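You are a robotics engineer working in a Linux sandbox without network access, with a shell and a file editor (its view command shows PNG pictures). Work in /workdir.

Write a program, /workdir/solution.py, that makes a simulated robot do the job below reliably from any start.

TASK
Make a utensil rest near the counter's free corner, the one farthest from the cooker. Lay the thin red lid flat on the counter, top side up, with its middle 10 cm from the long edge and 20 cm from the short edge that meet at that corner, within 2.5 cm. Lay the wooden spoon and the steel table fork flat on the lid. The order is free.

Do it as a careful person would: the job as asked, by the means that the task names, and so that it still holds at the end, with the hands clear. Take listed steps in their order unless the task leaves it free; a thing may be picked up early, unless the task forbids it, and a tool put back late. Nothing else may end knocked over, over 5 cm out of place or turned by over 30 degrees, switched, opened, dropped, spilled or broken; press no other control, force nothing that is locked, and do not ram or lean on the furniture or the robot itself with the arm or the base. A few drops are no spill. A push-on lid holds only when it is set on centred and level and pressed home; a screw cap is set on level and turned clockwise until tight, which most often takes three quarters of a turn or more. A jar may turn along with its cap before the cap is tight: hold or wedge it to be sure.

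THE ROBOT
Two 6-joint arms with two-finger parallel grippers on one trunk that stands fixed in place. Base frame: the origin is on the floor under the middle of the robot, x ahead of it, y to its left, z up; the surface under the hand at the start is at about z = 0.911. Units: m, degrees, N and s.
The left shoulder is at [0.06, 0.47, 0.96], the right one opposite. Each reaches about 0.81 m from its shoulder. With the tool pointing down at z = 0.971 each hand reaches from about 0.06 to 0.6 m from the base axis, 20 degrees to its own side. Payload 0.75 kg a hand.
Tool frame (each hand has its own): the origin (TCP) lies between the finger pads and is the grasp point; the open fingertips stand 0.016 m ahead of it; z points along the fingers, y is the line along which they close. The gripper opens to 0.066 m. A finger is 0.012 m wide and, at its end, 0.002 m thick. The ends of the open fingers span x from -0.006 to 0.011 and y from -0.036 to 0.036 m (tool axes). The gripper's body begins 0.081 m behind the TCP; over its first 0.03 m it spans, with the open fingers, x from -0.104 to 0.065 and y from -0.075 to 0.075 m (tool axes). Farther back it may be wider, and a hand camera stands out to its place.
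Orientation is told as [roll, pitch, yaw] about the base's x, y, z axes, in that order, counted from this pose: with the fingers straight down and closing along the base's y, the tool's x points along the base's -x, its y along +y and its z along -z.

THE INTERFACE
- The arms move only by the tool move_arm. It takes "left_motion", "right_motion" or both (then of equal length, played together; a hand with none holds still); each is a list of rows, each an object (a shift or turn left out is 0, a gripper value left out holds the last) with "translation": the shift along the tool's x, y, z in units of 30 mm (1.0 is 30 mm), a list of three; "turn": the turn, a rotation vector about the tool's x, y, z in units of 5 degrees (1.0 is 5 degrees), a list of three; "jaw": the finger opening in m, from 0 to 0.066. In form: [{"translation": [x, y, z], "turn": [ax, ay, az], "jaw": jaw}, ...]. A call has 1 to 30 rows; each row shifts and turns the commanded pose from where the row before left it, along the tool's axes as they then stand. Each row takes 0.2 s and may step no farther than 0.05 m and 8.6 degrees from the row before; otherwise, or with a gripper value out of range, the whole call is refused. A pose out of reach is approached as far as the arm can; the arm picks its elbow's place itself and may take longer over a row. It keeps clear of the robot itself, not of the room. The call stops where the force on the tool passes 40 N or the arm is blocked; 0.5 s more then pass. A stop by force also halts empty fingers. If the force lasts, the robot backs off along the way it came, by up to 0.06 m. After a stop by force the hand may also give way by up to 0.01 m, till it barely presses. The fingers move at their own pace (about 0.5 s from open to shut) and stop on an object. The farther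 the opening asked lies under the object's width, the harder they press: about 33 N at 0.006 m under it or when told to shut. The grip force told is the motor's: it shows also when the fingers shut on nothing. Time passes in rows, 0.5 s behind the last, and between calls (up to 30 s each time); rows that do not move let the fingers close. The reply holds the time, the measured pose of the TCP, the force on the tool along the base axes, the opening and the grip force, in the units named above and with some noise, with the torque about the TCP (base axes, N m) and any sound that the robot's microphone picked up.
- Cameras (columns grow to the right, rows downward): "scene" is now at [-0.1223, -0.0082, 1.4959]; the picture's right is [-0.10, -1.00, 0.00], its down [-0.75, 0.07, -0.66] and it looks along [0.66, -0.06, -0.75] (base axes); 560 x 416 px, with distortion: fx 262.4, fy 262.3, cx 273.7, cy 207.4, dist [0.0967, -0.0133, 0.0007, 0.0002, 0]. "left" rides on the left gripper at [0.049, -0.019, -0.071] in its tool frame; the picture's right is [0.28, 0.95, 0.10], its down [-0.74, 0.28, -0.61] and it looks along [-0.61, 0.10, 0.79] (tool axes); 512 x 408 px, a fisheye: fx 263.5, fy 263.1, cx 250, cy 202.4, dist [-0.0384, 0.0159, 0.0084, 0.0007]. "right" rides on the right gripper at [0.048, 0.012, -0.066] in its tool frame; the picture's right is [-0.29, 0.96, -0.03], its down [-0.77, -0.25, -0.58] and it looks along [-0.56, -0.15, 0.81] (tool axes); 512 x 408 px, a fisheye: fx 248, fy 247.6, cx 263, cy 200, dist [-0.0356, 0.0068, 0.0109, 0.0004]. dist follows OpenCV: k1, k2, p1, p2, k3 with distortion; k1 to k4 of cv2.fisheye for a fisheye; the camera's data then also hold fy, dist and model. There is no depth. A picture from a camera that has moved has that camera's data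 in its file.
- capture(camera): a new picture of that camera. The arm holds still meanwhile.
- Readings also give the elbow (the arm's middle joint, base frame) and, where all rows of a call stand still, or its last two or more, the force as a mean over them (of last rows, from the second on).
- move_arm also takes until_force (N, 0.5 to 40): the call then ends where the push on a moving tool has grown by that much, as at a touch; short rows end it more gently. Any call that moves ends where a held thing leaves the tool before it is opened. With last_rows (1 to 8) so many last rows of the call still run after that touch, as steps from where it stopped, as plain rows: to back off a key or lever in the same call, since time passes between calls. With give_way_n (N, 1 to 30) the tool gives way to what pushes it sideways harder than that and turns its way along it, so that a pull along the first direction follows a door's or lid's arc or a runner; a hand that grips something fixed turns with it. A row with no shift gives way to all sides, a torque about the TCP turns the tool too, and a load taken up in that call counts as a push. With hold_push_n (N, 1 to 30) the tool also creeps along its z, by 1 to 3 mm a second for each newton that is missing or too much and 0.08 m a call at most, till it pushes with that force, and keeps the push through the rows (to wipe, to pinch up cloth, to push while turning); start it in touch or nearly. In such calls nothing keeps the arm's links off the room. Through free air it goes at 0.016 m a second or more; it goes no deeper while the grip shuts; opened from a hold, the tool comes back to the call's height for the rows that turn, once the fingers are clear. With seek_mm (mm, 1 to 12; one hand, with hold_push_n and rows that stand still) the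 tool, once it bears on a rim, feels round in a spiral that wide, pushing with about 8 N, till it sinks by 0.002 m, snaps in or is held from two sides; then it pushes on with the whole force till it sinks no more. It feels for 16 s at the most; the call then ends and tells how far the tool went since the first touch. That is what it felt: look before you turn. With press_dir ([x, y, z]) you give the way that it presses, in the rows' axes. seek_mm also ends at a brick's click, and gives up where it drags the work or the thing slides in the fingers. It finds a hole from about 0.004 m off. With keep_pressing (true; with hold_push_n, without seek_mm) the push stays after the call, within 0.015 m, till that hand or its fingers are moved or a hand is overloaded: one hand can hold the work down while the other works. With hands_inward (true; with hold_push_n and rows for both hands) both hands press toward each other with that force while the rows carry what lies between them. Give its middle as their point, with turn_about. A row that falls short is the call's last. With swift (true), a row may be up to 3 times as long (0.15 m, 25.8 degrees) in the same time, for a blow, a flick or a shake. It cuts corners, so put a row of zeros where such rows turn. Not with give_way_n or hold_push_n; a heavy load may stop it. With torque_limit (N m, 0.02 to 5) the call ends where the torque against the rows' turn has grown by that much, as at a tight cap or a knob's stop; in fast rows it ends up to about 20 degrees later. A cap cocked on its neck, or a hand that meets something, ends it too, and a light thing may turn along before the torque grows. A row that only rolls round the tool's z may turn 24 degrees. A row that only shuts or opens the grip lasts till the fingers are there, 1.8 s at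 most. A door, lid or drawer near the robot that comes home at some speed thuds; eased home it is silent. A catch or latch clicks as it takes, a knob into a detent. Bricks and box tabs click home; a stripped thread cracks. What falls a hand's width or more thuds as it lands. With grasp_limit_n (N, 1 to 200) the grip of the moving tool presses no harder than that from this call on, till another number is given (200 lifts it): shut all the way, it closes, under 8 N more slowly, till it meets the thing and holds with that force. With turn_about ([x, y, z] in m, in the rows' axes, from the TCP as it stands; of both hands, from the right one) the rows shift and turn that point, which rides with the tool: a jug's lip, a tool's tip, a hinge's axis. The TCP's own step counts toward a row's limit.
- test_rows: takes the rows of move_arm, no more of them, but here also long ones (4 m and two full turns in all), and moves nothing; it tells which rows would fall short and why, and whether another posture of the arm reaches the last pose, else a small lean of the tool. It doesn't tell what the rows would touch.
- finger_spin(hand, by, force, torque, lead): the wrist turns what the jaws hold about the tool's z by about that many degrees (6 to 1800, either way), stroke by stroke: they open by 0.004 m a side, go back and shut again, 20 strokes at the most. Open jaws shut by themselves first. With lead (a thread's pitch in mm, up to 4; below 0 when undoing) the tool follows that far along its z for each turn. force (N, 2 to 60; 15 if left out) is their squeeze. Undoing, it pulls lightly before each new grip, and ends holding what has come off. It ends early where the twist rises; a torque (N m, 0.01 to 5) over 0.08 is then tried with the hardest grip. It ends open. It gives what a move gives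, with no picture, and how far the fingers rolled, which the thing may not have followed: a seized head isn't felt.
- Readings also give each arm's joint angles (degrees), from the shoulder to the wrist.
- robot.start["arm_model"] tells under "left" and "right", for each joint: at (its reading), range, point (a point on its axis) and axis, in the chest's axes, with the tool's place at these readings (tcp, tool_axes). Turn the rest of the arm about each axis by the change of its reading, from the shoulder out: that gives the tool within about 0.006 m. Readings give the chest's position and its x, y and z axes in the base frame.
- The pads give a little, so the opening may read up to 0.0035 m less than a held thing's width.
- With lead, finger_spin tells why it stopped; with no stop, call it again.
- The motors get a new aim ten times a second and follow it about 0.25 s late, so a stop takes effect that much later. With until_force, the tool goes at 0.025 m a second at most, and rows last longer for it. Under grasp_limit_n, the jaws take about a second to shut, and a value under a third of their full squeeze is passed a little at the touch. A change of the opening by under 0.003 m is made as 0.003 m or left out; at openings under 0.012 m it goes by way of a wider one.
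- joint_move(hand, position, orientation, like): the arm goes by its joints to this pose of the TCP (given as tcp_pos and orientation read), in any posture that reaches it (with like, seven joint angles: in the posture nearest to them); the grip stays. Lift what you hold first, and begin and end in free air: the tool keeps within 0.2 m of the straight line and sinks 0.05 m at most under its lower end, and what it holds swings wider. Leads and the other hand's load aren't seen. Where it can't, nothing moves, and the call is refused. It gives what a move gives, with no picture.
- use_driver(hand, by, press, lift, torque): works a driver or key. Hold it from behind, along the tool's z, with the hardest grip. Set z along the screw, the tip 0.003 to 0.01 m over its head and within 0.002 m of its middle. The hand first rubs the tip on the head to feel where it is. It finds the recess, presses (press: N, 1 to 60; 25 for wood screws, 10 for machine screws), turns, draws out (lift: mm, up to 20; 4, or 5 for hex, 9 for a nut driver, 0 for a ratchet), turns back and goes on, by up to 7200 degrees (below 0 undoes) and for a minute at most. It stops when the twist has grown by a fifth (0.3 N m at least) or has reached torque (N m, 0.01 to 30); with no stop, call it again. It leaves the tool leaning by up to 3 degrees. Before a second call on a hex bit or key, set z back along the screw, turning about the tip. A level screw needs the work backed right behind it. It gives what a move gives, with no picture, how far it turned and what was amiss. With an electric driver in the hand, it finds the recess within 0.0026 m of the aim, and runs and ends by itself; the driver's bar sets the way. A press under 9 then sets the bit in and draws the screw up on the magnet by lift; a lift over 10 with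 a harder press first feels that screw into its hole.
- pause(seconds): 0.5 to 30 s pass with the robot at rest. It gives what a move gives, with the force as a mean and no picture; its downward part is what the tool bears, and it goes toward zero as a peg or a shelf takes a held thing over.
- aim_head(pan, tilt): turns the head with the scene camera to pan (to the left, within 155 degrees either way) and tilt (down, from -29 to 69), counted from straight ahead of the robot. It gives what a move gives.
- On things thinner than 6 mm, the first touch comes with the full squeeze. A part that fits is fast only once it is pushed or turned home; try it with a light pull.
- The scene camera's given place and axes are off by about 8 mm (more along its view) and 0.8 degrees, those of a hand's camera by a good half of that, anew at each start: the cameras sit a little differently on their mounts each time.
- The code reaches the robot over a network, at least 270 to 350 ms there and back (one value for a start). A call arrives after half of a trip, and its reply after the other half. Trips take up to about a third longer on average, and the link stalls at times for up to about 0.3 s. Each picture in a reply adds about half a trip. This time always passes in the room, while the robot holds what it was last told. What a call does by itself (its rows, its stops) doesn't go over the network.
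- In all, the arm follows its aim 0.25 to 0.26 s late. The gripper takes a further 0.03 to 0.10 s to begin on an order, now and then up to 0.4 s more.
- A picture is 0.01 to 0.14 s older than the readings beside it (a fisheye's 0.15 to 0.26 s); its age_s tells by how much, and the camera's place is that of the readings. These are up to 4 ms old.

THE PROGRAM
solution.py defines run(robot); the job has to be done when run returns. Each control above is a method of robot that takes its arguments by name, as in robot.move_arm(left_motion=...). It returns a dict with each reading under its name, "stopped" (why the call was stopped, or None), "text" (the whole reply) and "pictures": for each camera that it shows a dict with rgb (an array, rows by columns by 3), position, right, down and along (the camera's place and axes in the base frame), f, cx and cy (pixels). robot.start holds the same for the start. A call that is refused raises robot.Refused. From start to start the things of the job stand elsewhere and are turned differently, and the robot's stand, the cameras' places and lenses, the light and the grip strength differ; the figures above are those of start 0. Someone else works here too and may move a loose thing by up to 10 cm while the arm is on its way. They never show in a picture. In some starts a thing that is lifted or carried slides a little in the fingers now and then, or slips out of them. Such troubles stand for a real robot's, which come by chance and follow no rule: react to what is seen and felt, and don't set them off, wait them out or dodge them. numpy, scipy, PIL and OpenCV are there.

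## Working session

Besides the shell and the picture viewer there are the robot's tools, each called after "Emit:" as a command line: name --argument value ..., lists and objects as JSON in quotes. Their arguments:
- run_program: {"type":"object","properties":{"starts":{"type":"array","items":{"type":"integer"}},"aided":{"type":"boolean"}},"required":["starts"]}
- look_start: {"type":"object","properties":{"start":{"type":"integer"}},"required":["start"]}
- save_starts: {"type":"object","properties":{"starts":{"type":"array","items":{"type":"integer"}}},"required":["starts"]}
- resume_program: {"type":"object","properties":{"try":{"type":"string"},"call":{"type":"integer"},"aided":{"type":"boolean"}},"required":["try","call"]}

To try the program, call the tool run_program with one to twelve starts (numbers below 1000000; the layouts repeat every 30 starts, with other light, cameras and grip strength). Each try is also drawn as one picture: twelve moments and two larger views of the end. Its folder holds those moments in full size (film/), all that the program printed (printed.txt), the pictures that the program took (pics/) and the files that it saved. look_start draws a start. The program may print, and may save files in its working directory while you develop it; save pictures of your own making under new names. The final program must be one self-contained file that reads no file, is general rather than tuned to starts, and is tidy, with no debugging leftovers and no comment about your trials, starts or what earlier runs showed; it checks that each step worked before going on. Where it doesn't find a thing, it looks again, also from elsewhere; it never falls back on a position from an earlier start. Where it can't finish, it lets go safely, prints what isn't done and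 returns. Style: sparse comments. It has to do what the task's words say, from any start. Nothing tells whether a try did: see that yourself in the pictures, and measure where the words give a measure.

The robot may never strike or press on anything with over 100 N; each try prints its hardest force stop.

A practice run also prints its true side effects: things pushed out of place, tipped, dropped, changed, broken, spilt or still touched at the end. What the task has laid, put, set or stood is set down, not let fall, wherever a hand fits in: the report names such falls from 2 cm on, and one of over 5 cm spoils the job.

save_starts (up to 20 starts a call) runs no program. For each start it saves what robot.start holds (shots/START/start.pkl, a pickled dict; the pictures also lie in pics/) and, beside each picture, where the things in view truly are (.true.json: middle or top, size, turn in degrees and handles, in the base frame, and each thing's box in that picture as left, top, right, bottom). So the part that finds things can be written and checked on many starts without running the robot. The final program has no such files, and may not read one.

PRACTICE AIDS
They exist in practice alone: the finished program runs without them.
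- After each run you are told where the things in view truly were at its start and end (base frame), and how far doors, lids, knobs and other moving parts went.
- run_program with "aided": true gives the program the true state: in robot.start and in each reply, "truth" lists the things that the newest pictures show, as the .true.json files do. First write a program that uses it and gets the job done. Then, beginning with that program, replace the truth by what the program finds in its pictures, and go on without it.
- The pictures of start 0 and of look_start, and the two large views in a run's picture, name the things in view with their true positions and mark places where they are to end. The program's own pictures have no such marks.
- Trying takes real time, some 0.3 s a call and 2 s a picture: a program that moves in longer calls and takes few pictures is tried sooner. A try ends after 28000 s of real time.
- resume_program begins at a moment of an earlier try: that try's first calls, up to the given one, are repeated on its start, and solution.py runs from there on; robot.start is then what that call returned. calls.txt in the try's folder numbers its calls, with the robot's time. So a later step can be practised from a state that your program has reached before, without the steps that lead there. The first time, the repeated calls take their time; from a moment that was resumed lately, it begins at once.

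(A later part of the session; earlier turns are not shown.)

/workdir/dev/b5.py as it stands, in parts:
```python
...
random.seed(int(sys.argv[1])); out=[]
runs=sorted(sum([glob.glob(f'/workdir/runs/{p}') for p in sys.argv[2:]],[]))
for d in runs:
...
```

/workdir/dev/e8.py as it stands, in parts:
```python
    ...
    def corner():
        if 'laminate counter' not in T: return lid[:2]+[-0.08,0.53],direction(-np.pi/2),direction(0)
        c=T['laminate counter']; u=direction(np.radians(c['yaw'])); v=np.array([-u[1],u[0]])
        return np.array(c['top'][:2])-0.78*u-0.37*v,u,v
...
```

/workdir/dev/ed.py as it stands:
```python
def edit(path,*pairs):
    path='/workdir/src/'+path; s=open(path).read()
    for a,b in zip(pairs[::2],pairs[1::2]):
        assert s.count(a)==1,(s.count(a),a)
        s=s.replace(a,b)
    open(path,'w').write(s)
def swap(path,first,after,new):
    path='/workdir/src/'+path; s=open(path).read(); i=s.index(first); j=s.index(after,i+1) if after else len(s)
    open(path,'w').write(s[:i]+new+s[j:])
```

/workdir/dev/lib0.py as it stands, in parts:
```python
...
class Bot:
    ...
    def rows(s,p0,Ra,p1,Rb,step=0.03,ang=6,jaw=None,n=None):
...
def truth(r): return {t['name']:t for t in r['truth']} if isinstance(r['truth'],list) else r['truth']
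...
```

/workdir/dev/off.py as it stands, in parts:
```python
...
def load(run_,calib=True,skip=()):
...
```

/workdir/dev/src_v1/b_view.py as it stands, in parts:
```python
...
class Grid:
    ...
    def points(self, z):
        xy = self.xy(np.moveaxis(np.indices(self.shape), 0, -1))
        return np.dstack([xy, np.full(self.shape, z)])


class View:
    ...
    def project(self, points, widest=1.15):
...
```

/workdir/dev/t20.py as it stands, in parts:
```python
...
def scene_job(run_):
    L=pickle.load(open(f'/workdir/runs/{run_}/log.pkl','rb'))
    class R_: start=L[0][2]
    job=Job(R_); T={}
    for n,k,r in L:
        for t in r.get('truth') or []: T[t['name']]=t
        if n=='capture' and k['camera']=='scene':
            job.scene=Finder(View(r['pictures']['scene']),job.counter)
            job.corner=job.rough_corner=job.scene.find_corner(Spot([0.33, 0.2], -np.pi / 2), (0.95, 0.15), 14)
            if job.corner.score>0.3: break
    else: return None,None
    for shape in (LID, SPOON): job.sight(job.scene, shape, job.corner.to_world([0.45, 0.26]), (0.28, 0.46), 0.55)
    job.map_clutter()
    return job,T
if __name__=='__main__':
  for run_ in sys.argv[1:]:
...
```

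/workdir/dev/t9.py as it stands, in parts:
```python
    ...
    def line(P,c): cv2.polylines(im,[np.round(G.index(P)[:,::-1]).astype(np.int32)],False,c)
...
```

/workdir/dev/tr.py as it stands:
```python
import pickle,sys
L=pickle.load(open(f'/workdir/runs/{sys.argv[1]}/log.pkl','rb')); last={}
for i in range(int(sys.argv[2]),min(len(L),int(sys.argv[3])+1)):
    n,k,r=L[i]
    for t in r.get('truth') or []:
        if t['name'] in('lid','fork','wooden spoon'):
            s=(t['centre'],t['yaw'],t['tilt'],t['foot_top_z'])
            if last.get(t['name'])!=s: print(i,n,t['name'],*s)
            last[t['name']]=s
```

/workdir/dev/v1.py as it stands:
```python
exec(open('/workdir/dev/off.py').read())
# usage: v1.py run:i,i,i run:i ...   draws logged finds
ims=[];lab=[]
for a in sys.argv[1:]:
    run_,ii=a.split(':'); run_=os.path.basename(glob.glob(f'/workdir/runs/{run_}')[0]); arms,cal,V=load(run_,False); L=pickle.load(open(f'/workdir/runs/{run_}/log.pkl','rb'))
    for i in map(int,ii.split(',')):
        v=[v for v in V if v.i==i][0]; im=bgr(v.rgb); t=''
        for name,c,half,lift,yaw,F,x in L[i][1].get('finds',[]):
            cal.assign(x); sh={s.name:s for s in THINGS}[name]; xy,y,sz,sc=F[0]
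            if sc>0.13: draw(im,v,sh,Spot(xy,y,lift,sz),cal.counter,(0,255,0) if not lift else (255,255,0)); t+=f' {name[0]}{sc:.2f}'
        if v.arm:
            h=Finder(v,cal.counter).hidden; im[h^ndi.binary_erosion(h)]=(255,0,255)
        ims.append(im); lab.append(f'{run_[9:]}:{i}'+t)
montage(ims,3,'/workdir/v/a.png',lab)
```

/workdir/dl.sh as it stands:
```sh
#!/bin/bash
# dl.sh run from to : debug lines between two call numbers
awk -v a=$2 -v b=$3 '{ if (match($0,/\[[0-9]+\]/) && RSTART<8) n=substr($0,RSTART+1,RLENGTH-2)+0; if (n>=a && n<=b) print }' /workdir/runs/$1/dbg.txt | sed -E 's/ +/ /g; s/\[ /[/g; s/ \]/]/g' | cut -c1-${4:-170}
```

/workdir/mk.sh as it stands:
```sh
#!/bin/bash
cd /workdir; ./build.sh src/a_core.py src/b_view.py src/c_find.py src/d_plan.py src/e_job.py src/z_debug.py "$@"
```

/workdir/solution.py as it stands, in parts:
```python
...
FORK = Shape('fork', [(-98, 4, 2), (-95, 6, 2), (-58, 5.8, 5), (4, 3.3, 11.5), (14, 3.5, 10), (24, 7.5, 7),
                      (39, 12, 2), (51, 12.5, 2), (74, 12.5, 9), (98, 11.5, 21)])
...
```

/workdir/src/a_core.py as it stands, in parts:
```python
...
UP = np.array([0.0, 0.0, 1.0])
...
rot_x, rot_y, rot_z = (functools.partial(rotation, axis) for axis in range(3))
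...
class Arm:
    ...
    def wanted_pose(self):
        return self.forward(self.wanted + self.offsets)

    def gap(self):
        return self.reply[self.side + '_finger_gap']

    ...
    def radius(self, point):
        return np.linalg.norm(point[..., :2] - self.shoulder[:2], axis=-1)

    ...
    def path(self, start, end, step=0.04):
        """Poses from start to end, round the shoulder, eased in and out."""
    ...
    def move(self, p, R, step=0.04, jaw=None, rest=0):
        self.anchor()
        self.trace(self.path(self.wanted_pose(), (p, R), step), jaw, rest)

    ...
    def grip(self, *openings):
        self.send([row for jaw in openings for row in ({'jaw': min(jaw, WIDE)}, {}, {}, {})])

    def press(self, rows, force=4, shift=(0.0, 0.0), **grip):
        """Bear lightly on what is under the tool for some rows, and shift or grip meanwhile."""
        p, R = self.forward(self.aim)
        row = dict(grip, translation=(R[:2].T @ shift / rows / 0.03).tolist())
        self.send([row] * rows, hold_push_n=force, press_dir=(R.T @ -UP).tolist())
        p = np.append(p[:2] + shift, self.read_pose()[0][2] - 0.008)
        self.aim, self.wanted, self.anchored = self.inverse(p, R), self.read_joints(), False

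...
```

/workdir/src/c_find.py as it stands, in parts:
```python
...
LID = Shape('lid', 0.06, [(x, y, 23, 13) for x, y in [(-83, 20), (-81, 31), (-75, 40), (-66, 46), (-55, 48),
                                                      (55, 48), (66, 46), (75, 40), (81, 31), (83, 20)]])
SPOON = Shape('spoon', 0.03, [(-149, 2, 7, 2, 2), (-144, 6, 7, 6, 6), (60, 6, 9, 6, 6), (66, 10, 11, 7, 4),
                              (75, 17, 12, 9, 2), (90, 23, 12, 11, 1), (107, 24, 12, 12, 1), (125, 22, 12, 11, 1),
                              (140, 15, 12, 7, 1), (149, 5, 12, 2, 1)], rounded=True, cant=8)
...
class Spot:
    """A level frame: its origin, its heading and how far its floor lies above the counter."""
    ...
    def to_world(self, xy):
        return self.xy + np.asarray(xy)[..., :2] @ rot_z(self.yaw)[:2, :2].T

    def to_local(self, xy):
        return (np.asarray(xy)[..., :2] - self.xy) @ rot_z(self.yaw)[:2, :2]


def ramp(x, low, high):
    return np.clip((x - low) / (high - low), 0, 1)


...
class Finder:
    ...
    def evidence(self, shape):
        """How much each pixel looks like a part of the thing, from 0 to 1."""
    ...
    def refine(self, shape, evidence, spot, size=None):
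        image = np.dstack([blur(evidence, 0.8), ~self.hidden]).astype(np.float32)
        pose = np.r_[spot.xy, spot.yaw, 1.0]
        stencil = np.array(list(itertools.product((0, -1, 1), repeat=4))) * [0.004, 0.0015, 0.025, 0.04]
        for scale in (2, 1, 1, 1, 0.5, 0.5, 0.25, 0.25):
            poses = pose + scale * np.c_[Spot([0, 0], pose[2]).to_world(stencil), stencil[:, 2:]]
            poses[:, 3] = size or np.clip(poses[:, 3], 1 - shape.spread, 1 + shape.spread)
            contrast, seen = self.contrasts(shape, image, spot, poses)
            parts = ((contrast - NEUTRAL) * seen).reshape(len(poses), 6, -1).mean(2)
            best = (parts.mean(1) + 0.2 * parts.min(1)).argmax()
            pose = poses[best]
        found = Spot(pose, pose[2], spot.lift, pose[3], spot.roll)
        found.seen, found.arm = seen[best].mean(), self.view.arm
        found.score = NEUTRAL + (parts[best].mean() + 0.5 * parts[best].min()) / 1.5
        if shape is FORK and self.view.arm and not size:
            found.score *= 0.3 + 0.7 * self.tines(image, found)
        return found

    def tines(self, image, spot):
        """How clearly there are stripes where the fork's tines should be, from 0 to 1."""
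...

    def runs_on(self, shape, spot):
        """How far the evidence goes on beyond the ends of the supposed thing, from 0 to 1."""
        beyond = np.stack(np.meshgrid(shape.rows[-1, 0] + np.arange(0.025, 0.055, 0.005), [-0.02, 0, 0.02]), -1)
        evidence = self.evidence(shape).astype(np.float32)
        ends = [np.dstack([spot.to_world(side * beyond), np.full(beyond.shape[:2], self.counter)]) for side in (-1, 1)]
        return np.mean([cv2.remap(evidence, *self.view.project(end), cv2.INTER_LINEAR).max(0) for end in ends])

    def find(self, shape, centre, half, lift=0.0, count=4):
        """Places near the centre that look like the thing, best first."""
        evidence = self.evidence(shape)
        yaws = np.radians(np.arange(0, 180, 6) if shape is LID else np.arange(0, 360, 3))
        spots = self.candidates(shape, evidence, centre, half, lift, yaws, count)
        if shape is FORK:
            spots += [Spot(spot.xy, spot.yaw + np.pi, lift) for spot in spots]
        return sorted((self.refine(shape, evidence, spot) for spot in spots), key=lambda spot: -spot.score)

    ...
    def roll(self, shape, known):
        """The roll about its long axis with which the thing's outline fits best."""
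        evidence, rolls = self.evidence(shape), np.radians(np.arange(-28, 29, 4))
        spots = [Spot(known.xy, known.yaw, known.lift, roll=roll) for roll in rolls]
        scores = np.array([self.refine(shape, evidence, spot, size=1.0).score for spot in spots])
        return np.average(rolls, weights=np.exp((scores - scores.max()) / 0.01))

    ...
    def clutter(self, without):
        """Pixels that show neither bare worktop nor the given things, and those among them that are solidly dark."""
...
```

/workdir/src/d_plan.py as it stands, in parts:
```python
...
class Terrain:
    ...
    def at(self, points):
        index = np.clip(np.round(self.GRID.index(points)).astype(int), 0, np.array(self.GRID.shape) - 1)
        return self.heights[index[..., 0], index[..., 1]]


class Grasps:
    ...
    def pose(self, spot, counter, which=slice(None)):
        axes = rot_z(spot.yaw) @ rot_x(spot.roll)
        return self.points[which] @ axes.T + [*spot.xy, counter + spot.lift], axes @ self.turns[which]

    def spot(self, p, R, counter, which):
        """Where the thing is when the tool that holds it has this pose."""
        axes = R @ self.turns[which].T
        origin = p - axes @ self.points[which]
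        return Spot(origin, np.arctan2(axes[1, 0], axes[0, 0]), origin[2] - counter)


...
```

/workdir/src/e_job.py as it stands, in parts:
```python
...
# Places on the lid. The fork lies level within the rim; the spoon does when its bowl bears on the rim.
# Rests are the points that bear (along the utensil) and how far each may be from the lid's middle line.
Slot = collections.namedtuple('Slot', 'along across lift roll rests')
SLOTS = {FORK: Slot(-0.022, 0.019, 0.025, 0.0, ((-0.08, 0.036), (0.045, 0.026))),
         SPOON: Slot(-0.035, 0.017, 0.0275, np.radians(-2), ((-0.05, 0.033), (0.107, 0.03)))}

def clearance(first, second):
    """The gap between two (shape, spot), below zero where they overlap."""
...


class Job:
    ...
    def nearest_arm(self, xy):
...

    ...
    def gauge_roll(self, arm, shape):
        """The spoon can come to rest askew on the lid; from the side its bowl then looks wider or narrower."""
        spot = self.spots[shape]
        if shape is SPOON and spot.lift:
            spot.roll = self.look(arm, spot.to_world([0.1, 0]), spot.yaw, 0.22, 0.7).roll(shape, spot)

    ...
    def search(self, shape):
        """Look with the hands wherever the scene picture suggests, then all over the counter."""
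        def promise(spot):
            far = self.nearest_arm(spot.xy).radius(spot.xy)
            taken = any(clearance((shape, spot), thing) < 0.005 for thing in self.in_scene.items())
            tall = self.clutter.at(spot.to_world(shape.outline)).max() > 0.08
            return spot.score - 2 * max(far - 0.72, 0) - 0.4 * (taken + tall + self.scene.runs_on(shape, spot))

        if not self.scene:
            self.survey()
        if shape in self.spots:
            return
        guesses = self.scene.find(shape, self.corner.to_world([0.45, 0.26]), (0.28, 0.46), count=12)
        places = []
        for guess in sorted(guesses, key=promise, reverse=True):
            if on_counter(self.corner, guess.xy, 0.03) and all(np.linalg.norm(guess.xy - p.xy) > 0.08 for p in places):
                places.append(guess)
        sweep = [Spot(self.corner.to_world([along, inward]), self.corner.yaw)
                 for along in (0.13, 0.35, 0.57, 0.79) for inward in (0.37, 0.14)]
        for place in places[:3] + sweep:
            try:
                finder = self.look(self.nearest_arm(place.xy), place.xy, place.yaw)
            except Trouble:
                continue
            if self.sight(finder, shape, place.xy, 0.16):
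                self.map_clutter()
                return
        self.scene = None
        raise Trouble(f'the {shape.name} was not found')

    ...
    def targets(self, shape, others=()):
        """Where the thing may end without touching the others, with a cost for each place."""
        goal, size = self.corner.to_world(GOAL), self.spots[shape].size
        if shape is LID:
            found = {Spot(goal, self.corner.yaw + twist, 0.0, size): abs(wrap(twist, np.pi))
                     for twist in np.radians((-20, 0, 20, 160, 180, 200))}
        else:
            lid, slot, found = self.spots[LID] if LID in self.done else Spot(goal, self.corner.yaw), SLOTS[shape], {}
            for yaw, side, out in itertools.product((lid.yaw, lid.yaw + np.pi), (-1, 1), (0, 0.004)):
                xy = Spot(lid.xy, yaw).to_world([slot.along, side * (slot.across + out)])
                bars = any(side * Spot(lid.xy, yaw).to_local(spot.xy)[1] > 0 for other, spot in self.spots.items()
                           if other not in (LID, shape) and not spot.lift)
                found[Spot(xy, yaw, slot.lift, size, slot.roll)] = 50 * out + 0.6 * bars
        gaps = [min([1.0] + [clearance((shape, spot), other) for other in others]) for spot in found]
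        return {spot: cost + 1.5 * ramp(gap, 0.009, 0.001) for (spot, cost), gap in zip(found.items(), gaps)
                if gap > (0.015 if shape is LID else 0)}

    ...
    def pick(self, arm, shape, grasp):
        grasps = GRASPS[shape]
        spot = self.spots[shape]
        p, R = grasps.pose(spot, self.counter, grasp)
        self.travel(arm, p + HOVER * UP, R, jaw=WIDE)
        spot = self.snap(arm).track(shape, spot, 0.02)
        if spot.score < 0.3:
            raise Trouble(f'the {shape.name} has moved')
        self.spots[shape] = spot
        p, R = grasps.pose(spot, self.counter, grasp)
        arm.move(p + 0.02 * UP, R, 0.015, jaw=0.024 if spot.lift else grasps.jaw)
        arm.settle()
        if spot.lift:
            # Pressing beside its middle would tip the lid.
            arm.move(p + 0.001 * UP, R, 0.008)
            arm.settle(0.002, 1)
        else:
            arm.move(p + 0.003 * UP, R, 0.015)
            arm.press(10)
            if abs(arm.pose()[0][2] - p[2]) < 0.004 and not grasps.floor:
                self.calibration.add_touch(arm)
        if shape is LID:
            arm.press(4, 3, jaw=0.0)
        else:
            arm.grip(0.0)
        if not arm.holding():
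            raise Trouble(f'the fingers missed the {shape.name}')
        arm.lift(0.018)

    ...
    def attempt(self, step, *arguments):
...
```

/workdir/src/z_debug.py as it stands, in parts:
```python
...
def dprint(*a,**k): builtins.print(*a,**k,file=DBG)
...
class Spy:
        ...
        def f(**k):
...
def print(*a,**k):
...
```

```bash
cd /workdir && cat > dev/b7.py <<'EOF'
exec(open('/workdir/dev/t20.py').read().replace("__name__=='__main__'","0"))
def samp(F,img,spot,xs,ys,z=0.0):
    P=np.stack(np.meshgrid(xs,ys),-1)
    return cv2.remap(img.astype(np.float32),*F.view.project(np.dstack([spot.to_world(P),np.full(P.shape[:2],F.counter+spot.lift+z)])),cv2.INTER_LINEAR)
out=[]
for d in sorted(sum([glob.glob(f'/workdir/runs/{p}') for p in sys.argv[2:]],[])):
    run_=os.path.basename(d)
    if not os.path.exists(d+'/log.pkl'): continue
    s,T=scene_job(run_)
    if not s or 'fork' not in T: continue
    shape=FORK; ev=s.scene.evidence(FORK); R=[]
    for g in s.scene.find(shape, s.corner.to_world([0.45, 0.26]), (0.28, 0.46), count=12):
        e=[samp(s.scene,ev,g,side*np.arange(0.125,0.16,0.005),np.arange(-0.012,0.0121,0.002)).max(0).mean() for side in(-1,1)]
        R.append([*g.xy,g.score,s.nearest_arm(g.xy).radius(g.xy),any(clearance((shape, g), thing) < 0.005 for thing in s.in_scene.items()),s.clutter.at(g.to_world(shape.outline)).max(),s.scene.runs_on(shape,g),*e,*s.corner.to_local(g.xy),np.linalg.norm(g.xy-T['fork']['centre'][:2])<0.09])
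    out.append((run_,np.array(R,float)))
pickle.dump(out,open(f'/workdir/dev/sc{sys.argv[1]}.pkl','wb'))
EOF
python3 dev/b7.py 1 '01[6-9]*' '020*' '024*' & python3 dev/b7.py 2 '02[123]*'; wait
cat > dev/b8.py <<'EOF'
import pickle,numpy as np
D=pickle.load(open('/workdir/dev/sc1.pkl','rb'))+pickle.load(open('/workdir/dev/sc2.pkl','rb'))
def rank(f,margin):
    out=[];gap=[]
    for run_,R in D:
        R=R[(R[:,9]>margin)&(R[:,10]>margin)&(R[:,9]<1.2)&(R[:,10]<0.7)]; p=f(*R.T[2:11]); P=[]
        for r in R[np.argsort(-p)]:
            if all(np.linalg.norm(r[:2]-q[:2])>0.08 for q in P): P.append(r)
        k=[n for n,r in enumerate(P) if r[-1]]; out.append(k[0] if k else 9)
    return ''.join(map(str,out))
base=lambda s,far,tk,tall:s-2*np.maximum(far-0.72,0)-0.4*(tk+(tall>0.08))
print(len(D))
for m in(0.03,0.05):
  print(rank(lambda s,far,tk,tall,ro,a,b,x,y:base(s,far,tk,tall)-0.4*ro,m))
  print(rank(lambda s,far,tk,tall,ro,a,b,x,y:base(s,far,tk,tall)-0.2*(a+b),m))
  print(rank(lambda s,far,tk,tall,ro,a,b,x,y:base(s,far,tk,tall)-0.4*np.minimum(a,b),m))
EOF
python3 dev/b8.py
```

```text
33
000010100120002001010000001000040
000010100120012001010000001000030
000110300130013001000001002000040
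000010100120002001000000001000040
000010100120012001000000001000030
000110300130013001000001002000040
```

```bash
cd /workdir && cat > /tmp/e2.py <<'EOF'
exec(open('/workdir/dev/ed.py').read())
swap('c_find.py','    def runs_on(','    def find(','''    def runs_on(self, shape, evidence, spot):
        """How far the evidence goes on beyond either end of the supposed thing, from 0 to 1."""
        beyond = np.stack(np.meshgrid(shape.rows[-1, 0] + np.arange(27, 60, 5) / 1000, np.arange(-6, 7) / 500), -1)
        ends = [np.dstack([spot.to_world(side * beyond), np.full(beyond.shape[:2], self.counter)]) for side in (-1, 1)]
        evidence = np.float32(evidence * ~self.hidden)
        return np.array([cv2.remap(evidence, *self.view.project(end), cv2.INTER_LINEAR).max(0).mean() for end in ends])

''')
edit('c_find.py','''            found.score *= 0.3 + 0.7 * self.tines(image, found)
''','''            endless = ramp(self.runs_on(shape, evidence, found).min(), 0.45, 0.8)
            found.score *= 0.3 + 0.7 * self.tines(image, found) * (1 - endless)
''')
edit('d_plan.py','''        axes = rot_z(spot.yaw) @ rot_x(spot.roll)
        return self.points[which] @ axes.T + [*spot.xy, counter + spot.lift], axes @ self.turns[which]
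''','''        """The tool's pose for the thing at the spot. Picking and placing each take up half of a roll."""
        axes = rot_z(spot.yaw) @ rot_x(spot.roll / 2)
        floor = counter + spot.lift + 0.006 * abs(spot.roll)
        return self.points[which] @ axes.T + [*spot.xy, floor], axes @ self.turns[which]
''')
edit('e_job.py',
"SPOON: Slot(-0.035, 0.017, 0.0275, np.radians(-2), ", "SPOON: Slot(-0.035, 0.017, 0.027, np.radians(8), ",
'''# Rests are the points''','''# The roll keeps the bowl from rocking over to the side on which it would stay askew.
# Rests are the points''',
'''        """The spoon can come to rest askew on the lid; from the side its bowl then looks wider or narrower."""
        spot = self.spots[shape]
        if shape is SPOON and spot.lift:
''','''        """The spoon can come to rest askew; from the side its bowl then looks wider or narrower."""
        spot = self.spots[shape]
        if shape is SPOON and arm.radius(spot.xy) < 0.66:
''',
'''            return spot.score - 2 * max(far - 0.72, 0) - 0.4 * (taken + tall + self.scene.runs_on(shape, spot))
''','''            endless = self.scene.runs_on(shape, evidence, spot).mean()
            return spot.score - 2 * max(far - 0.72, 0) - 0.4 * (taken + tall + endless)
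''',
'''        places = []
''','''        places, evidence = [], self.scene.evidence(shape)
''',
"places[:3] + sweep","places[:5] + sweep",
'''found[Spot(xy, yaw, slot.lift, size, slot.roll)] = 50 * out + 0.6 * bars''',
'''found[Spot(xy, yaw, slot.lift, size, slot.roll - self.spots[shape].roll)] = 50 * out + 0.6 * bars''',
"jaw=0.024 if spot.lift else grasps.jaw","jaw=0.028 if spot.lift else grasps.jaw")
EOF
python3 /tmp/e2.py
cat > dev/e30.py <<'EOF'
def main(robot):
    job=Job(robot); job.attempt(job.search,LID); job.attempt(job.search,FORK)
    for _ in range(6):
        if LID not in job.done: job.attempt(job.advance,LID)
    base=SLOTS[SPOON]
    for r in (8,20,8,32,8,-20,8,8,44,8,8,-20,8,8):
        SLOTS[SPOON]=base._replace(roll=np.radians(r)); dprint('EXP roll',r/2)
        if r==8 and SPOON in job.done: continue
        job.done.discard(SPOON)
        if LID not in job.done: job.attempt(job.advance,LID)
        job.attempt(job.advance,SPOON)
EOF
./mk.sh dev/e30.py
```

```text
1516 solution.py
```

Emit:
run_program --starts '[121,128,123]' --aided true

```text
start 121: the program ran to its end; ended at 558 s after 231 calls; force stops 0; side effects: none; picture: runs/025_start121/film.png
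truly, at the start (base frame, m): lid middle [0.415, -0.2, 0.923], turned -58.0 degrees; wooden spoon middle [0.432, 0.041, 0.912], turned -155.0 degrees; fork middle [0.637, 0.182, 0.915], turned -149.0 degrees
truly, at the end (base frame, m): lid middle [0.355, 0.229, 0.923], turned -88.0 degrees; laminate counter top [0.709, -0.342, 0.904], turned -85.0 degrees; wooden spoon middle [0.334, 0.267, 0.938], turned -87.0 degrees; fork middle [0.637, 0.182, 0.915], turned -149.0 degrees
truly, parts that move: pepper mill head turns from 0 (shut) to 360 (open) degrees: 0 at the start, 0 to 0 on the way, 0 at the end
the spoon has moved
calls 232 t 557

start 128: the program ran to its end; ended at 421 s after 167 calls; force stops 0; side effects: none; picture: runs/025_start128/film.png
truly, at the start (base frame, m): lid middle [0.396, -0.36, 0.923], turned -89.0 degrees; wooden spoon middle [0.613, -0.124, 0.912], turned -52.0 degrees; fork middle [0.669, 0.089, 0.916], turned -30.0 degrees
truly, at the end (base frame, m): lid middle [0.422, 0.051, 0.923], turned -100.0 degrees; laminate counter top [0.693, -0.546, 0.905], turned -91.0 degrees; wooden spoon middle [0.411, 0.092, 0.938], turned -100.0 degrees; fork middle [0.669, 0.089, 0.916], turned -30.0 degrees
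truly, parts that move: pepper mill head turns from 0 (shut) to 360 (open) degrees: 0 at the start, 0 to 0 on the way, 0 at the end
the left arm stopped: stopped in row 4 (left hand): the held thing lef
calls 168 t 420

start 123: the program ran to its end; ended at 583 s after 271 calls; force stops 0; side effects: wooden spoon doesn't lie flat; picture: runs/025_start123/film.png
truly, at the start (base frame, m): lid middle [0.356, -0.777, 0.928], turned -91.0 degrees; laminate counter top [0.58, -1.079, 0.91], turned -93.0 degrees; wooden spoon middle [0.537, -0.601, 0.917], turned 94.0 degrees; fork middle [0.663, -0.439, 0.921], turned 71.0 degrees
truly, at the end (base frame, m): lid middle [0.329, -0.466, 0.928], turned -90.0 degrees; laminate counter top [0.58, -1.079, 0.91], turned -93.0 degrees; wooden spoon middle [0.312, -0.498, 0.943], turned 91.0 degrees; fork middle [0.663, -0.439, 0.921], turned 71.0 degrees
truly, parts that move: pepper mill head turns from 0 (shut) to 360 (open) degrees: 0 at the start, 0 to 0 on the way, 0 at the end
the spoon has moved
calls 272 t 582
```

```bash
cd /workdir && cat > dev/t22.py <<'EOF'
import pickle,sys,re
import numpy as np
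for run_ in sys.argv[1:]:
    L=pickle.load(open(f'/workdir/runs/{run_}/log.pkl','rb')); T={}; H=[]
    for n,k,r in L:
        for t in r.get('truth') or []: T[t['name']]=t
        H.append(dict(T))
    tl=lambda i:H[min(i,len(H)-1)]['wooden spoon']['tilt']; lid=lambda i:np.array(H[min(i,len(H)-1)]['lid']['centre'][:2])
    print(run_); sp=False
    for l in open(f'/workdir/runs/{run_}/dbg.txt'):
        m=re.search(r'\[(\d+)\]',l); i=int(m.group(1)) if m else 0
        if l.startswith('EXP'): print('\n',l.strip(),end=' ')
        if 'ROLL' in l: print('| meas',l.split()[2],'true',tl(i),end=' ')
        if '== drag' in l: print('DRAG',end=' ')
        if '== pick' in l: sp='spoon' in l; i0=i
        if '== place' in l and sp: print(f'[{i}] gripped',tl(i),'lid',np.round((lid(i)-lid(i0))*1000),end=' '); i0=i
        if '== let_go' in l and sp: print('held',tl(i),'free',tl(i+2),'lid',np.round((lid(i+2)-lid(i0))*1000),end=' ')
        if 'TROUBLE in advance' in l: print('TROUBLE',l[21:50].strip(),end=' ')
    print()
EOF
python3 dev/t22.py 025_start121 025_start128 025_start123
```

```text
025_start121

 EXP roll 4.0 | meas -3.0 true 0 held 13 free 13 lid [0. 0.] TROUBLE the spoon has moved 
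 EXP roll 10.0 | meas -19.2 true 13 | meas -16.2 true 13 [90] gripped 13 lid [0. 0.] held 5 free 0 lid [0. 0.] 
 EXP roll 4.0 | meas -1.8 true 0 [109] gripped 6 lid [0. 0.] held 1 free 1 lid [0. 0.] | meas -2.4 true 1 
 EXP roll 16.0 [125] gripped 0 lid [0. 0.] held 17 free 1 lid [-2. -1.] | meas -2.6 true 1 
 EXP roll 4.0 
 EXP roll -10.0 [141] gripped 0 lid [0. 0.] held 8 free 14 lid [0. 0.] | meas -18.7 true 14 
 EXP roll 4.0 [157] gripped 14 lid [0. 0.] held 8 free 1 lid [0. 0.] | meas -2.4 true 1 
 EXP roll 4.0 
 EXP roll 22.0 [173] gripped 5 lid [0. 0.] held 19 free 14 lid [-3.  0.] | meas -18.8 true 14 
 EXP roll 4.0 [189] gripped 14 lid [0. 0.] held 8 free 1 lid [0. 0.] | meas -2.7 true 1 
 EXP roll 4.0 
 EXP roll -10.0 [205] gripped 1 lid [0. 0.] held 7 free 14 lid [0. 0.] | meas -19.2 true 14 
 EXP roll 4.0 [221] gripped 14 lid [0. 0.] held 8 free 0 lid [0. 0.] | meas -4.0 true 0 
 EXP roll 4.0 
025_start128

 EXP roll 4.0 DRAG 
 EXP roll 10.0 | meas -2.6 true 0 [70] gripped 2 lid [0. 0.] held 4 free 1 lid [ 4. -1.] | meas 3.1 true 1 
 EXP roll 4.0 
 EXP roll 16.0 | meas 3.0 true 1 
 EXP roll 4.0 
 EXP roll -10.0 [94] gripped 2 lid [0. 0.] held 15 free 1 lid [-1.  0.] | meas 3.3 true 1 
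 EXP roll 4.0 
 EXP roll 4.0 
 EXP roll 22.0 [111] gripped 0 lid [0. 0.] held 18 free 1 lid [0. 1.] | meas -2.7 true 1 
 EXP roll 4.0 
 EXP roll 4.0 
 EXP roll -10.0 [127] gripped 0 lid [ 0. -1.] held 14 free 14 lid [0. 0.] TROUBLE the left arm stopped: stopped 
 EXP roll 4.0 | meas -19.5 true 14 [141] gripped 14 lid [0. 0.] held 9 free 14 lid [0. 1.] | meas -19.4 true 14 
 EXP roll 4.0 [157] gripped 14 lid [0. 0.] held 9 free 1 lid [0. 0.] | meas -3.3 true 1 
025_start123

 EXP roll 4.0 | meas -2.6 true 0 held 13 free 13 lid [0. 0.] TROUBLE the spoon has moved 
 EXP roll 10.0 | meas -18.0 true 13 [66] gripped 13 lid [0. 0.] held 14 free 14 lid [1. 0.] | meas -13.3 true 14 
 EXP roll 4.0 [82] gripped 14 lid [0. 0.] held 3 free 14 lid [1. 0.] | meas -12.7 true 14 
 EXP roll 16.0 [98] gripped 14 lid [0. 0.] held 15 free 14 lid [1. 0.] | meas -12.8 true 14 
 EXP roll 4.0 [114] gripped 14 lid [0. 0.] held 3 free 14 lid [2. 0.] | meas -13.1 true 14 
 EXP roll -10.0 [130] gripped 14 lid [0. 0.] held 11 free 14 lid [0. 0.] | meas -12.8 true 14 
 EXP roll 4.0 [146] gripped 14 lid [0. 0.] held 3 free 14 lid [0. 0.] | meas -13.3 true 14 
 EXP roll 4.0 [162] gripped 14 lid [0. 0.] held 3 free 14 lid [1. 0.] | meas -12.8 true 14 
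 EXP roll 22.0 [178] gripped 14 lid [0. 0.] held 20 free 14 lid [1. 0.] | meas -12.8 true 14 
 EXP roll 4.0 [195] gripped 14 lid [0. 0.] held 3 free 14 lid [0. 0.] | meas -12.8 true 14 
 EXP roll 4.0 [212] gripped 14 lid [0. 0.] held 2 free 14 lid [1. 0.] | meas -12.8 true 14 
 EXP roll -10.0 [229] gripped 14 lid [0. 0.] held 11 free 14 lid [0. 0.] | meas -13.2 true 14 
 EXP roll 4.0 [245] gripped 14 lid [0. 0.] held 3 free 14 lid [0. 0.] | meas -13.4 true 14 
 EXP roll 4.0 [261] gripped 14 lid [0. 0.] held 3 free 14 lid [1. 0.] | meas -13.2 true 14 
```

```bash
cd /workdir && python3 dev/tr.py 025_start123 76 122 | cut -c1-200; ./dl.sh 025_start123 82 92 200 | grep -v "plan\|cal "
```

```text
76 capture lid [0.321, -0.466, 0.928] -92.0 0 [0.919, 0.936]
76 capture wooden spoon [0.305, -0.5, 0.943] 89.0 14 [0.93, 0.957]
76 capture fork [0.663, -0.439, 0.921] 71.0 0 [0.909, 0.933]
82 joint_move wooden spoon [0.304, -0.499, 0.96] 89.0 14 [0.947, 0.974]
83 move_arm wooden spoon [0.305, -0.498, 0.958] 88.0 3 [0.949, 0.968]
85 move_arm wooden spoon [0.305, -0.498, 0.955] 89.0 3 [0.946, 0.964]
86 move_arm wooden spoon [0.305, -0.498, 0.944] 89.0 3 [0.935, 0.953]
87 move_arm lid [0.322, -0.466, 0.928] -92.0 0 [0.919, 0.936]
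87 move_arm wooden spoon [0.304, -0.498, 0.943] 88.0 14 [0.93, 0.957]
97 move_arm wooden spoon [0.305, -0.498, 0.943] 88.0 14 [0.93, 0.957]
98 joint_move wooden spoon [0.304, -0.498, 0.96] 89.0 14 [0.946, 0.974]
99 move_arm wooden spoon [0.308, -0.497, 0.964] 89.0 14 [0.95, 0.977]
100 capture wooden spoon [0.307, -0.497, 0.964] 89.0 15 [0.95, 0.978]
101 move_arm wooden spoon [0.306, -0.497, 0.957] 89.0 15 [0.944, 0.971]
102 move_arm wooden spoon [0.306, -0.497, 0.946] 89.0 15 [0.932, 0.959]
103 move_arm lid [0.323, -0.466, 0.928] -91.0 0 [0.919, 0.936]
103 move_arm wooden spoon [0.304, -0.497, 0.943] 89.0 14 [0.93, 0.957]
113 move_arm wooden spoon [0.305, -0.497, 0.943] 89.0 14 [0.93, 0.957]
114 joint_move wooden spoon [0.304, -0.497, 0.959] 89.0 14 [0.946, 0.973]
115 move_arm wooden spoon [0.306, -0.497, 0.958] 89.0 3 [0.949, 0.967]
117 move_arm wooden spoon [0.308, -0.497, 0.955] 89.0 3 [0.945, 0.964]
118 move_arm wooden spoon [0.308, -0.497, 0.943] 89.0 3 [0.934, 0.952]
119 move_arm lid [0.325, -0.466, 0.928] -91.0 0 [0.919, 0.936]
119 move_arm wooden spoon [0.308, -0.497, 0.943] 89.0 14 [0.93, 0.957]
[82] anchor t=196 right [0.3066 -0.4847 0.972] err [-0.5 -0.7 -0.8] [-0.1 0.2 -0.] F [2.1, 0.3, -9.8] gap 0.0099 slack 11
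[82] == place right spoon 
[83] trace t=199 right [0.3115 -0.4834 0.9703] err [0.6 -0.1 -0.4] [0. 0. -0.2] F [-12.0, 1.4, -5.5] gap 0.0099 slack 22
 [84] track lid half 0.02 (0.325,-0.468,88° l0.0 s0.43) seen 0.43 size 1.02 next [] err [2. 4.] 0° tilt 0 z [0.919, 0.936]
[85] trace t=201 right [0.3112 -0.4836 0.9672] err [1.1 -0.3 0.7] [-0. -0.2 -0.1] F [0.7, -0.1, 5.0] gap 0.0099 slack 21
[86] trace t=203 right [0.311 -0.4834 0.9559] err [0.9 -0.1 1.4] [0. -0.2 -0.] F [0.9, 0.8, 6.6] gap 0.0099 slack 20
[86] == let_go right
[87] grip t=207 right [0.3109 -0.4838 0.9559] err [0.8 -0.5 1.4] [0. -0.2 -0.1] F [-3.2, -1.1, -1.4] gap 0.0254 slack 20
[88] trace t=209 right [0.3164 -0.4838 1.0136] err [0.7 -0.4 -0.3] [-0. -0.4 -0.3] F [0.8, -1.8, -8.3] gap 0.0254 slack 29
[88] == inspect right
[89] trace t=213 right [0.2825 -0.4223 1.1336] err [-0.3 -0.1 0.2] [-0.1 0.1 0.2] F [2.0, -0.1, -8.2] gap 0.0653 slack 18
 corner (0.231,-0.267,-93° l0.0 s0.77)
 [90] find lid half 0.12 (0.327,-0.468,88° l0.0 s0.64) seen 1.00 size 1.02 next [0.2, 0.2] err [2. 5.] 0° tilt 0 z [0.919, 0.936]
 [90] find spoon half 0.12 (0.315,-0.504,89° l0.0 s0.62) seen 1.00 size 1.03 next [0.45, 0.16] err [-5. -11.] 1° tilt 14 z [0.93, 0.957]
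 [90] find spoon half 0.12 (0.306,-0.499,89° l0.027 s0.84) seen 1.00 size 1.02 next [0.44, 0.15] err [-1. -2.] 1° tilt 14 z [0.93, 0.957]
[91] trace t=217 right [0.2227 -0.3808 1.0099] err [-0.3 -0.6 0.2] [0.1 -0.1 -0.] F [10.1, 4.2, 4.9] gap 0.0653 slack 12
 [92] ROLL -12.7 err [-1. -2.] 1° tilt 14 z [0.93, 0.957]
 done ['lid'] lid at [0.1966 0.1047] spoon [-32. 19.] 1°
EXP roll 16.0
[92] == advance spoon
[92] == pick right spoon 
```

```bash
cd /workdir && python3 dev/tr.py 025_start121 120 132 | cut -c1-200; python3 dev/tr.py 025_start121 172 180 | cut -c1-200;  python3 dev/tr.py 025_start128 141 165 | cut -c1-200; python3 dev/v1.py 025_start123:90,92,94 025_start121:117,119,121
```

```text
120 move_arm lid [0.36, 0.23, 0.923] -87.0 0 [0.914, 0.931]
120 move_arm wooden spoon [0.342, 0.264, 0.938] -88.0 1 [0.93, 0.947]
120 move_arm fork [0.637, 0.182, 0.915] -149.0 0 [0.904, 0.926]
124 move_arm wooden spoon [0.344, 0.264, 0.938] -89.0 0 [0.93, 0.946]
125 joint_move wooden spoon [0.344, 0.264, 0.955] -89.0 0 [0.947, 0.963]
126 move_arm wooden spoon [0.34, 0.263, 0.958] -87.0 18 [0.943, 0.972]
128 move_arm wooden spoon [0.339, 0.262, 0.952] -87.0 18 [0.936, 0.968]
129 move_arm wooden spoon [0.339, 0.262, 0.939] -87.0 17 [0.922, 0.956]
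130 move_arm lid [0.358, 0.229, 0.923] -89.0 0 [0.914, 0.931]
130 move_arm wooden spoon [0.337, 0.264, 0.938] -87.0 1 [0.93, 0.947]
172 move_arm lid [0.358, 0.229, 0.923] -88.0 0 [0.914, 0.931]
172 move_arm wooden spoon [0.342, 0.262, 0.938] -89.0 5 [0.928, 0.948]
172 move_arm fork [0.637, 0.182, 0.915] -149.0 0 [0.904, 0.926]
173 joint_move lid [0.358, 0.229, 0.923] -89.0 0 [0.914, 0.931]
173 joint_move wooden spoon [0.342, 0.263, 0.955] -89.0 5 [0.945, 0.966]
174 move_arm wooden spoon [0.338, 0.263, 0.959] -88.0 19 [0.944, 0.975]
176 move_arm wooden spoon [0.339, 0.264, 0.953] -88.0 19 [0.937, 0.968]
177 move_arm wooden spoon [0.339, 0.263, 0.942] -88.0 19 [0.926, 0.957]
178 move_arm lid [0.355, 0.229, 0.923] -88.0 0 [0.914, 0.931]
178 move_arm wooden spoon [0.34, 0.263, 0.938] -88.0 14 [0.924, 0.952]
141 joint_move lid [0.422, 0.05, 0.923] -100.0 0 [0.914, 0.931]
141 joint_move wooden spoon [0.412, 0.089, 0.958] -100.0 14 [0.944, 0.972]
141 joint_move fork [0.669, 0.089, 0.916] -30.0 0 [0.904, 0.927]
142 move_arm wooden spoon [0.413, 0.092, 0.954] -100.0 9 [0.943, 0.966]
144 move_arm wooden spoon [0.411, 0.092, 0.95] -100.0 9 [0.939, 0.962]
145 move_arm lid [0.422, 0.05, 0.923] -100.0 0 [0.914, 0.932]
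145 move_arm wooden spoon [0.411, 0.092, 0.939] -101.0 9 [0.926, 0.951]
146 move_arm lid [0.422, 0.051, 0.923] -100.0 0 [0.914, 0.932]
146 move_arm wooden spoon [0.411, 0.092, 0.938] -100.0 0 [0.93, 0.947]
147 move_arm lid [0.422, 0.051, 0.923] -100.0 0 [0.914, 0.931]
147 move_arm wooden spoon [0.413, 0.092, 0.938] -100.0 14 [0.924, 0.952]
156 move_arm wooden spoon [0.412, 0.092, 0.938] -100.0 14 [0.924, 0.952]
157 joint_move wooden spoon [0.412, 0.092, 0.956] -100.0 14 [0.942, 0.97]
158 move_arm wooden spoon [0.41, 0.092, 0.955] -100.0 9 [0.943, 0.967]
160 move_arm wooden spoon [0.411, 0.092, 0.951] -100.0 9 [0.939, 0.963]
161 move_arm wooden spoon [0.41, 0.092, 0.94] -100.0 9 [0.927, 0.952]
162 move_arm wooden spoon [0.411, 0.092, 0.938] -100.0 1 [0.93, 0.947]
```

```bash
cd /workdir && cat > dev/a20.py <<'EOF'
import pickle,sys,glob,os
import numpy as np
import cv2
rows=[]
for d in sorted(glob.glob('/workdir/runs/0*')):
    if not os.path.exists(d+'/log.pkl') or int(os.path.basename(d)[:3])<int(sys.argv[1]): continue
    L=pickle.load(open(d+'/log.pkl','rb')); T={}; H=[]
    for n,k,r in L:
        for t in r.get('truth') or []: T[t['name']]=t
        H.append(dict(T))
    for i in range(1,len(L)-2):
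        a,b=L[i-1][2],L[i][2]
        for h in('left','right'):
            if h+'_finger_gap' in a and h+'_finger_gap' in b and 0.0088<a[h+'_finger_gap']<0.0106 and b[h+'_finger_gap']>0.015 and 'wooden spoon' in H[i] and 'lid' in H[i]:
                s0=H[i-1]['wooden spoon']; s=H[i+2]['wooden spoon']; l=H[i+2]['lid']; dd=np.array(s['centre'])-l['centre']
                if not(0.008<dd[2]<0.025): continue
                y=np.radians(l['yaw']); dy=(s['yaw']-l['yaw']+180)%360-180
                if abs(dy)>90: y+=np.pi; dy=(dy+360)%360-180
                al,ac=dd[0]*np.cos(y)+dd[1]*np.sin(y),-dd[0]*np.sin(y)+dd[1]*np.cos(y)
                rows.append((al*1000,ac*1000+107*np.sin(np.radians(dy)),s0['tilt'],H[i]['wooden spoon']['tilt'],s['tilt'],os.path.basename(d),i))
pickle.dump(rows,open('/workdir/dev/rest.pkl','wb'))
im=np.full((900,1400,3),255,np.uint8)
P=lambda al,ac:(int(700+ac*18),int(450+(al+35)*16))
for al in range(-60,-9,5): cv2.line(im,P(al,-38),P(al,38),(220,220,220)); cv2.putText(im,str(al),P(al,-38),0,0.5,(0,0,0))
for ac in range(-35,36,5): cv2.line(im,P(-62,ac),P(-8,ac),(220,220,220)); cv2.putText(im,str(ac),P(-61,ac),0,0.5,(0,0,0))
for al,ac,t0,t1,t2,*_ in rows:
    c=(0,0,255) if t2>8 else (0,150,0); cv2.circle(im,P(al,ac),3,c,-1); cv2.putText(im,f'{t0}>{t2}',P(al,ac),0,0.4,c)
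cv2.imwrite('/workdir/v/a.png',im); print(len(rows))
EOF
python3 dev/a20.py 10
```

```text
151
```

View /workdir/v/a.png

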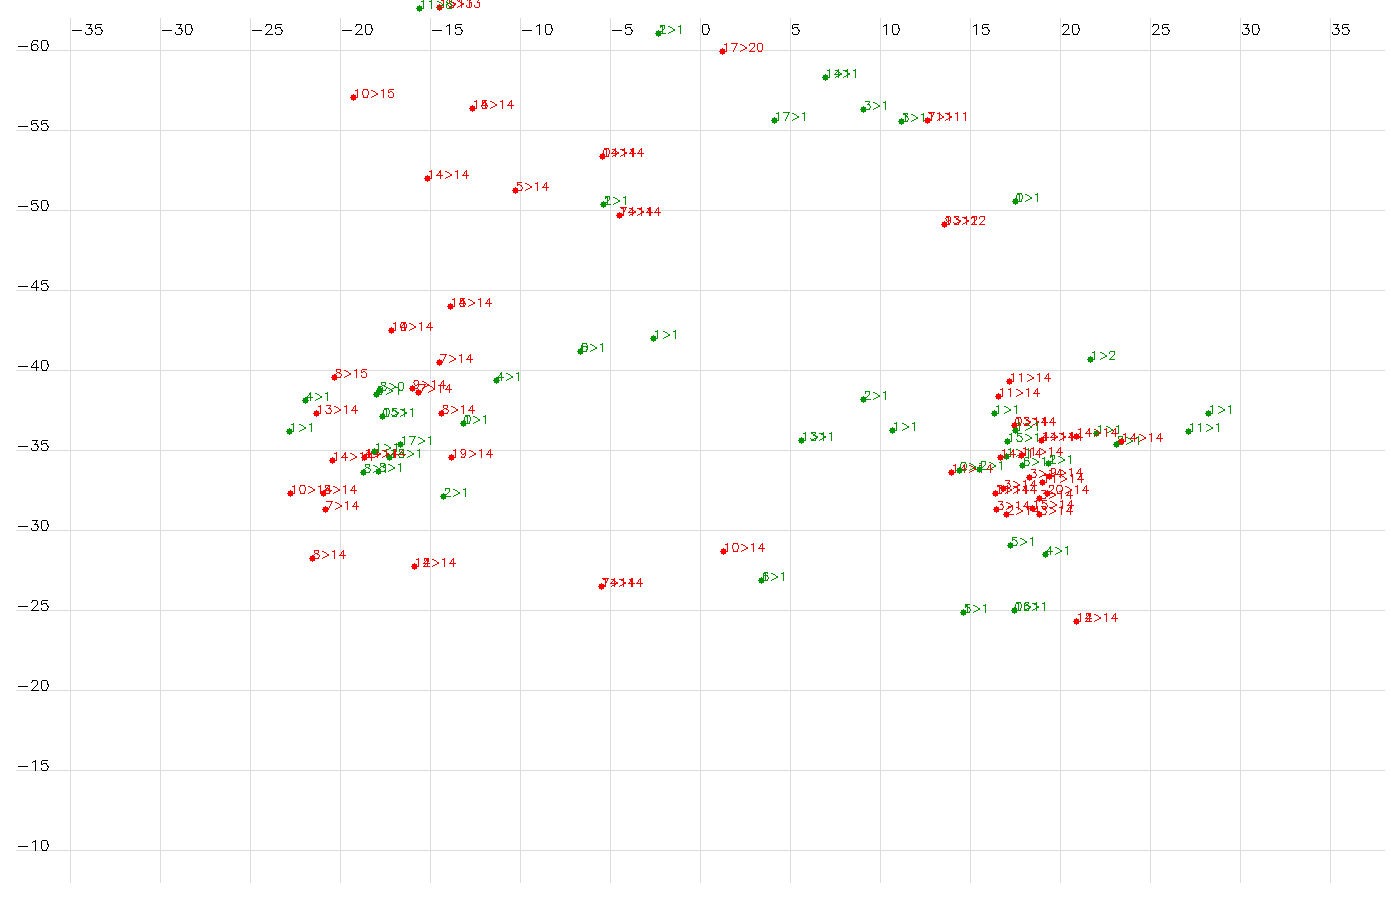

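```bash
cd /workdir && cat > dev/e31.py <<'EOF'
def main(robot):
    job=Job(robot); job.attempt(job.search,LID); job.attempt(job.search,FORK)
    for _ in range(6):
        if LID not in job.done: job.attempt(job.advance,LID)
    base=SLOTS[SPOON]; mode=['A']; old=Job.let_go
    def st(tag):
        s,l=robot.truth['wooden spoon'],robot.truth['lid']
        dprint('ST',tag,s['tilt'],s['centre'],l['centre'],l['tilt'])
    def let_go(self,arm):
        if not 0.0085<arm.gap()<0.0106: return old(self,arm)
        g=arm.gap(); m=mode[0]; st('held')
        p,R=arm.wanted_pose(); dprint('ST tool',np.round(R[:,2],2),np.round(R[:,1],2),g)
        if m=='C': arm.move(p-0.003*UP,R,0.005); st('low')
        if m=='E': arm.press(6,2); st('press')
        for more in ((0.016,) if m=='B' else (-0.001,0.002,0.0052,0.016) if m=='F' else (0.001,0.0042,0.016)):
            arm.grip(g+more); st(f'{arm.gap()} {arm.reply[arm.side+"_gripper_force"]}')
        p, R = arm.wanted_pose()
        arm.move(p + 0.03 * UP - 0.03 * R[:, 2], R, 0.02); st('away')
    Job.let_go=let_go
    for m in 'ABCEFABCEF':
        for k in range(2):
            flat=job.spots[SPOON].roll>-0.13
            if k==0 and not flat: continue
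            r=8 if k else -24; mode[0]=m if k else 'B'
            SLOTS[SPOON]=base._replace(roll=np.radians(r)); dprint('EXP roll',r/2,mode[0])
            if LID not in job.done: job.attempt(job.advance,LID)
            job.done.discard(SPOON)
            job.attempt(job.advance,SPOON)
EOF
./mk.sh dev/e31.py
```

```text
1533 solution.py
```

Emit:
run_program --starts '[123,121]' --aided true

```text
start 123: the program ran to its end; ended at 791 s after 363 calls; force stops 0; side effects: wooden spoon doesn't lie flat; picture: runs/026_start123/film.png
truly, at the start (base frame, m): lid middle [0.356, -0.777, 0.928], turned -91.0 degrees; laminate counter top [0.58, -1.079, 0.91], turned -93.0 degrees; wooden spoon middle [0.537, -0.601, 0.917], turned 94.0 degrees; fork middle [0.663, -0.439, 0.921], turned 71.0 degrees
truly, at the end (base frame, m): lid middle [0.321, -0.469, 0.928], turned -91.0 degrees; wooden spoon middle [0.306, -0.432, 0.943], turned -90.0 degrees; fork middle [0.663, -0.439, 0.921], turned 71.0 degrees
truly, parts that move: pepper mill head turns from 0 (shut) to 360 (open) degrees: 0 at the start, 0 to 0 on the way, 0 at the end
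calls 364 t 790

start 121: the program ran to its end; ended at 814 s after 413 calls; force stops 0; side effects: none; picture: runs/026_start121/film.png
truly, at the start (base frame, m): lid middle [0.415, -0.2, 0.923], turned -58.0 degrees; wooden spoon middle [0.432, 0.041, 0.912], turned -155.0 degrees; fork middle [0.637, 0.182, 0.915], turned -149.0 degrees
truly, at the end (base frame, m): lid middle [0.365, 0.231, 0.923], turned -87.0 degrees; laminate counter top [0.709, -0.342, 0.904], turned -85.0 degrees; wooden spoon middle [0.348, 0.264, 0.938], turned -87.0 degrees; fork middle [0.637, 0.182, 0.915], turned -149.0 degrees
truly, parts that move: pepper mill head turns from 0 (shut) to 360 (open) degrees: 0 at the start, 0 to 0 on the way, 0 at the end
calls 414 t 813
```

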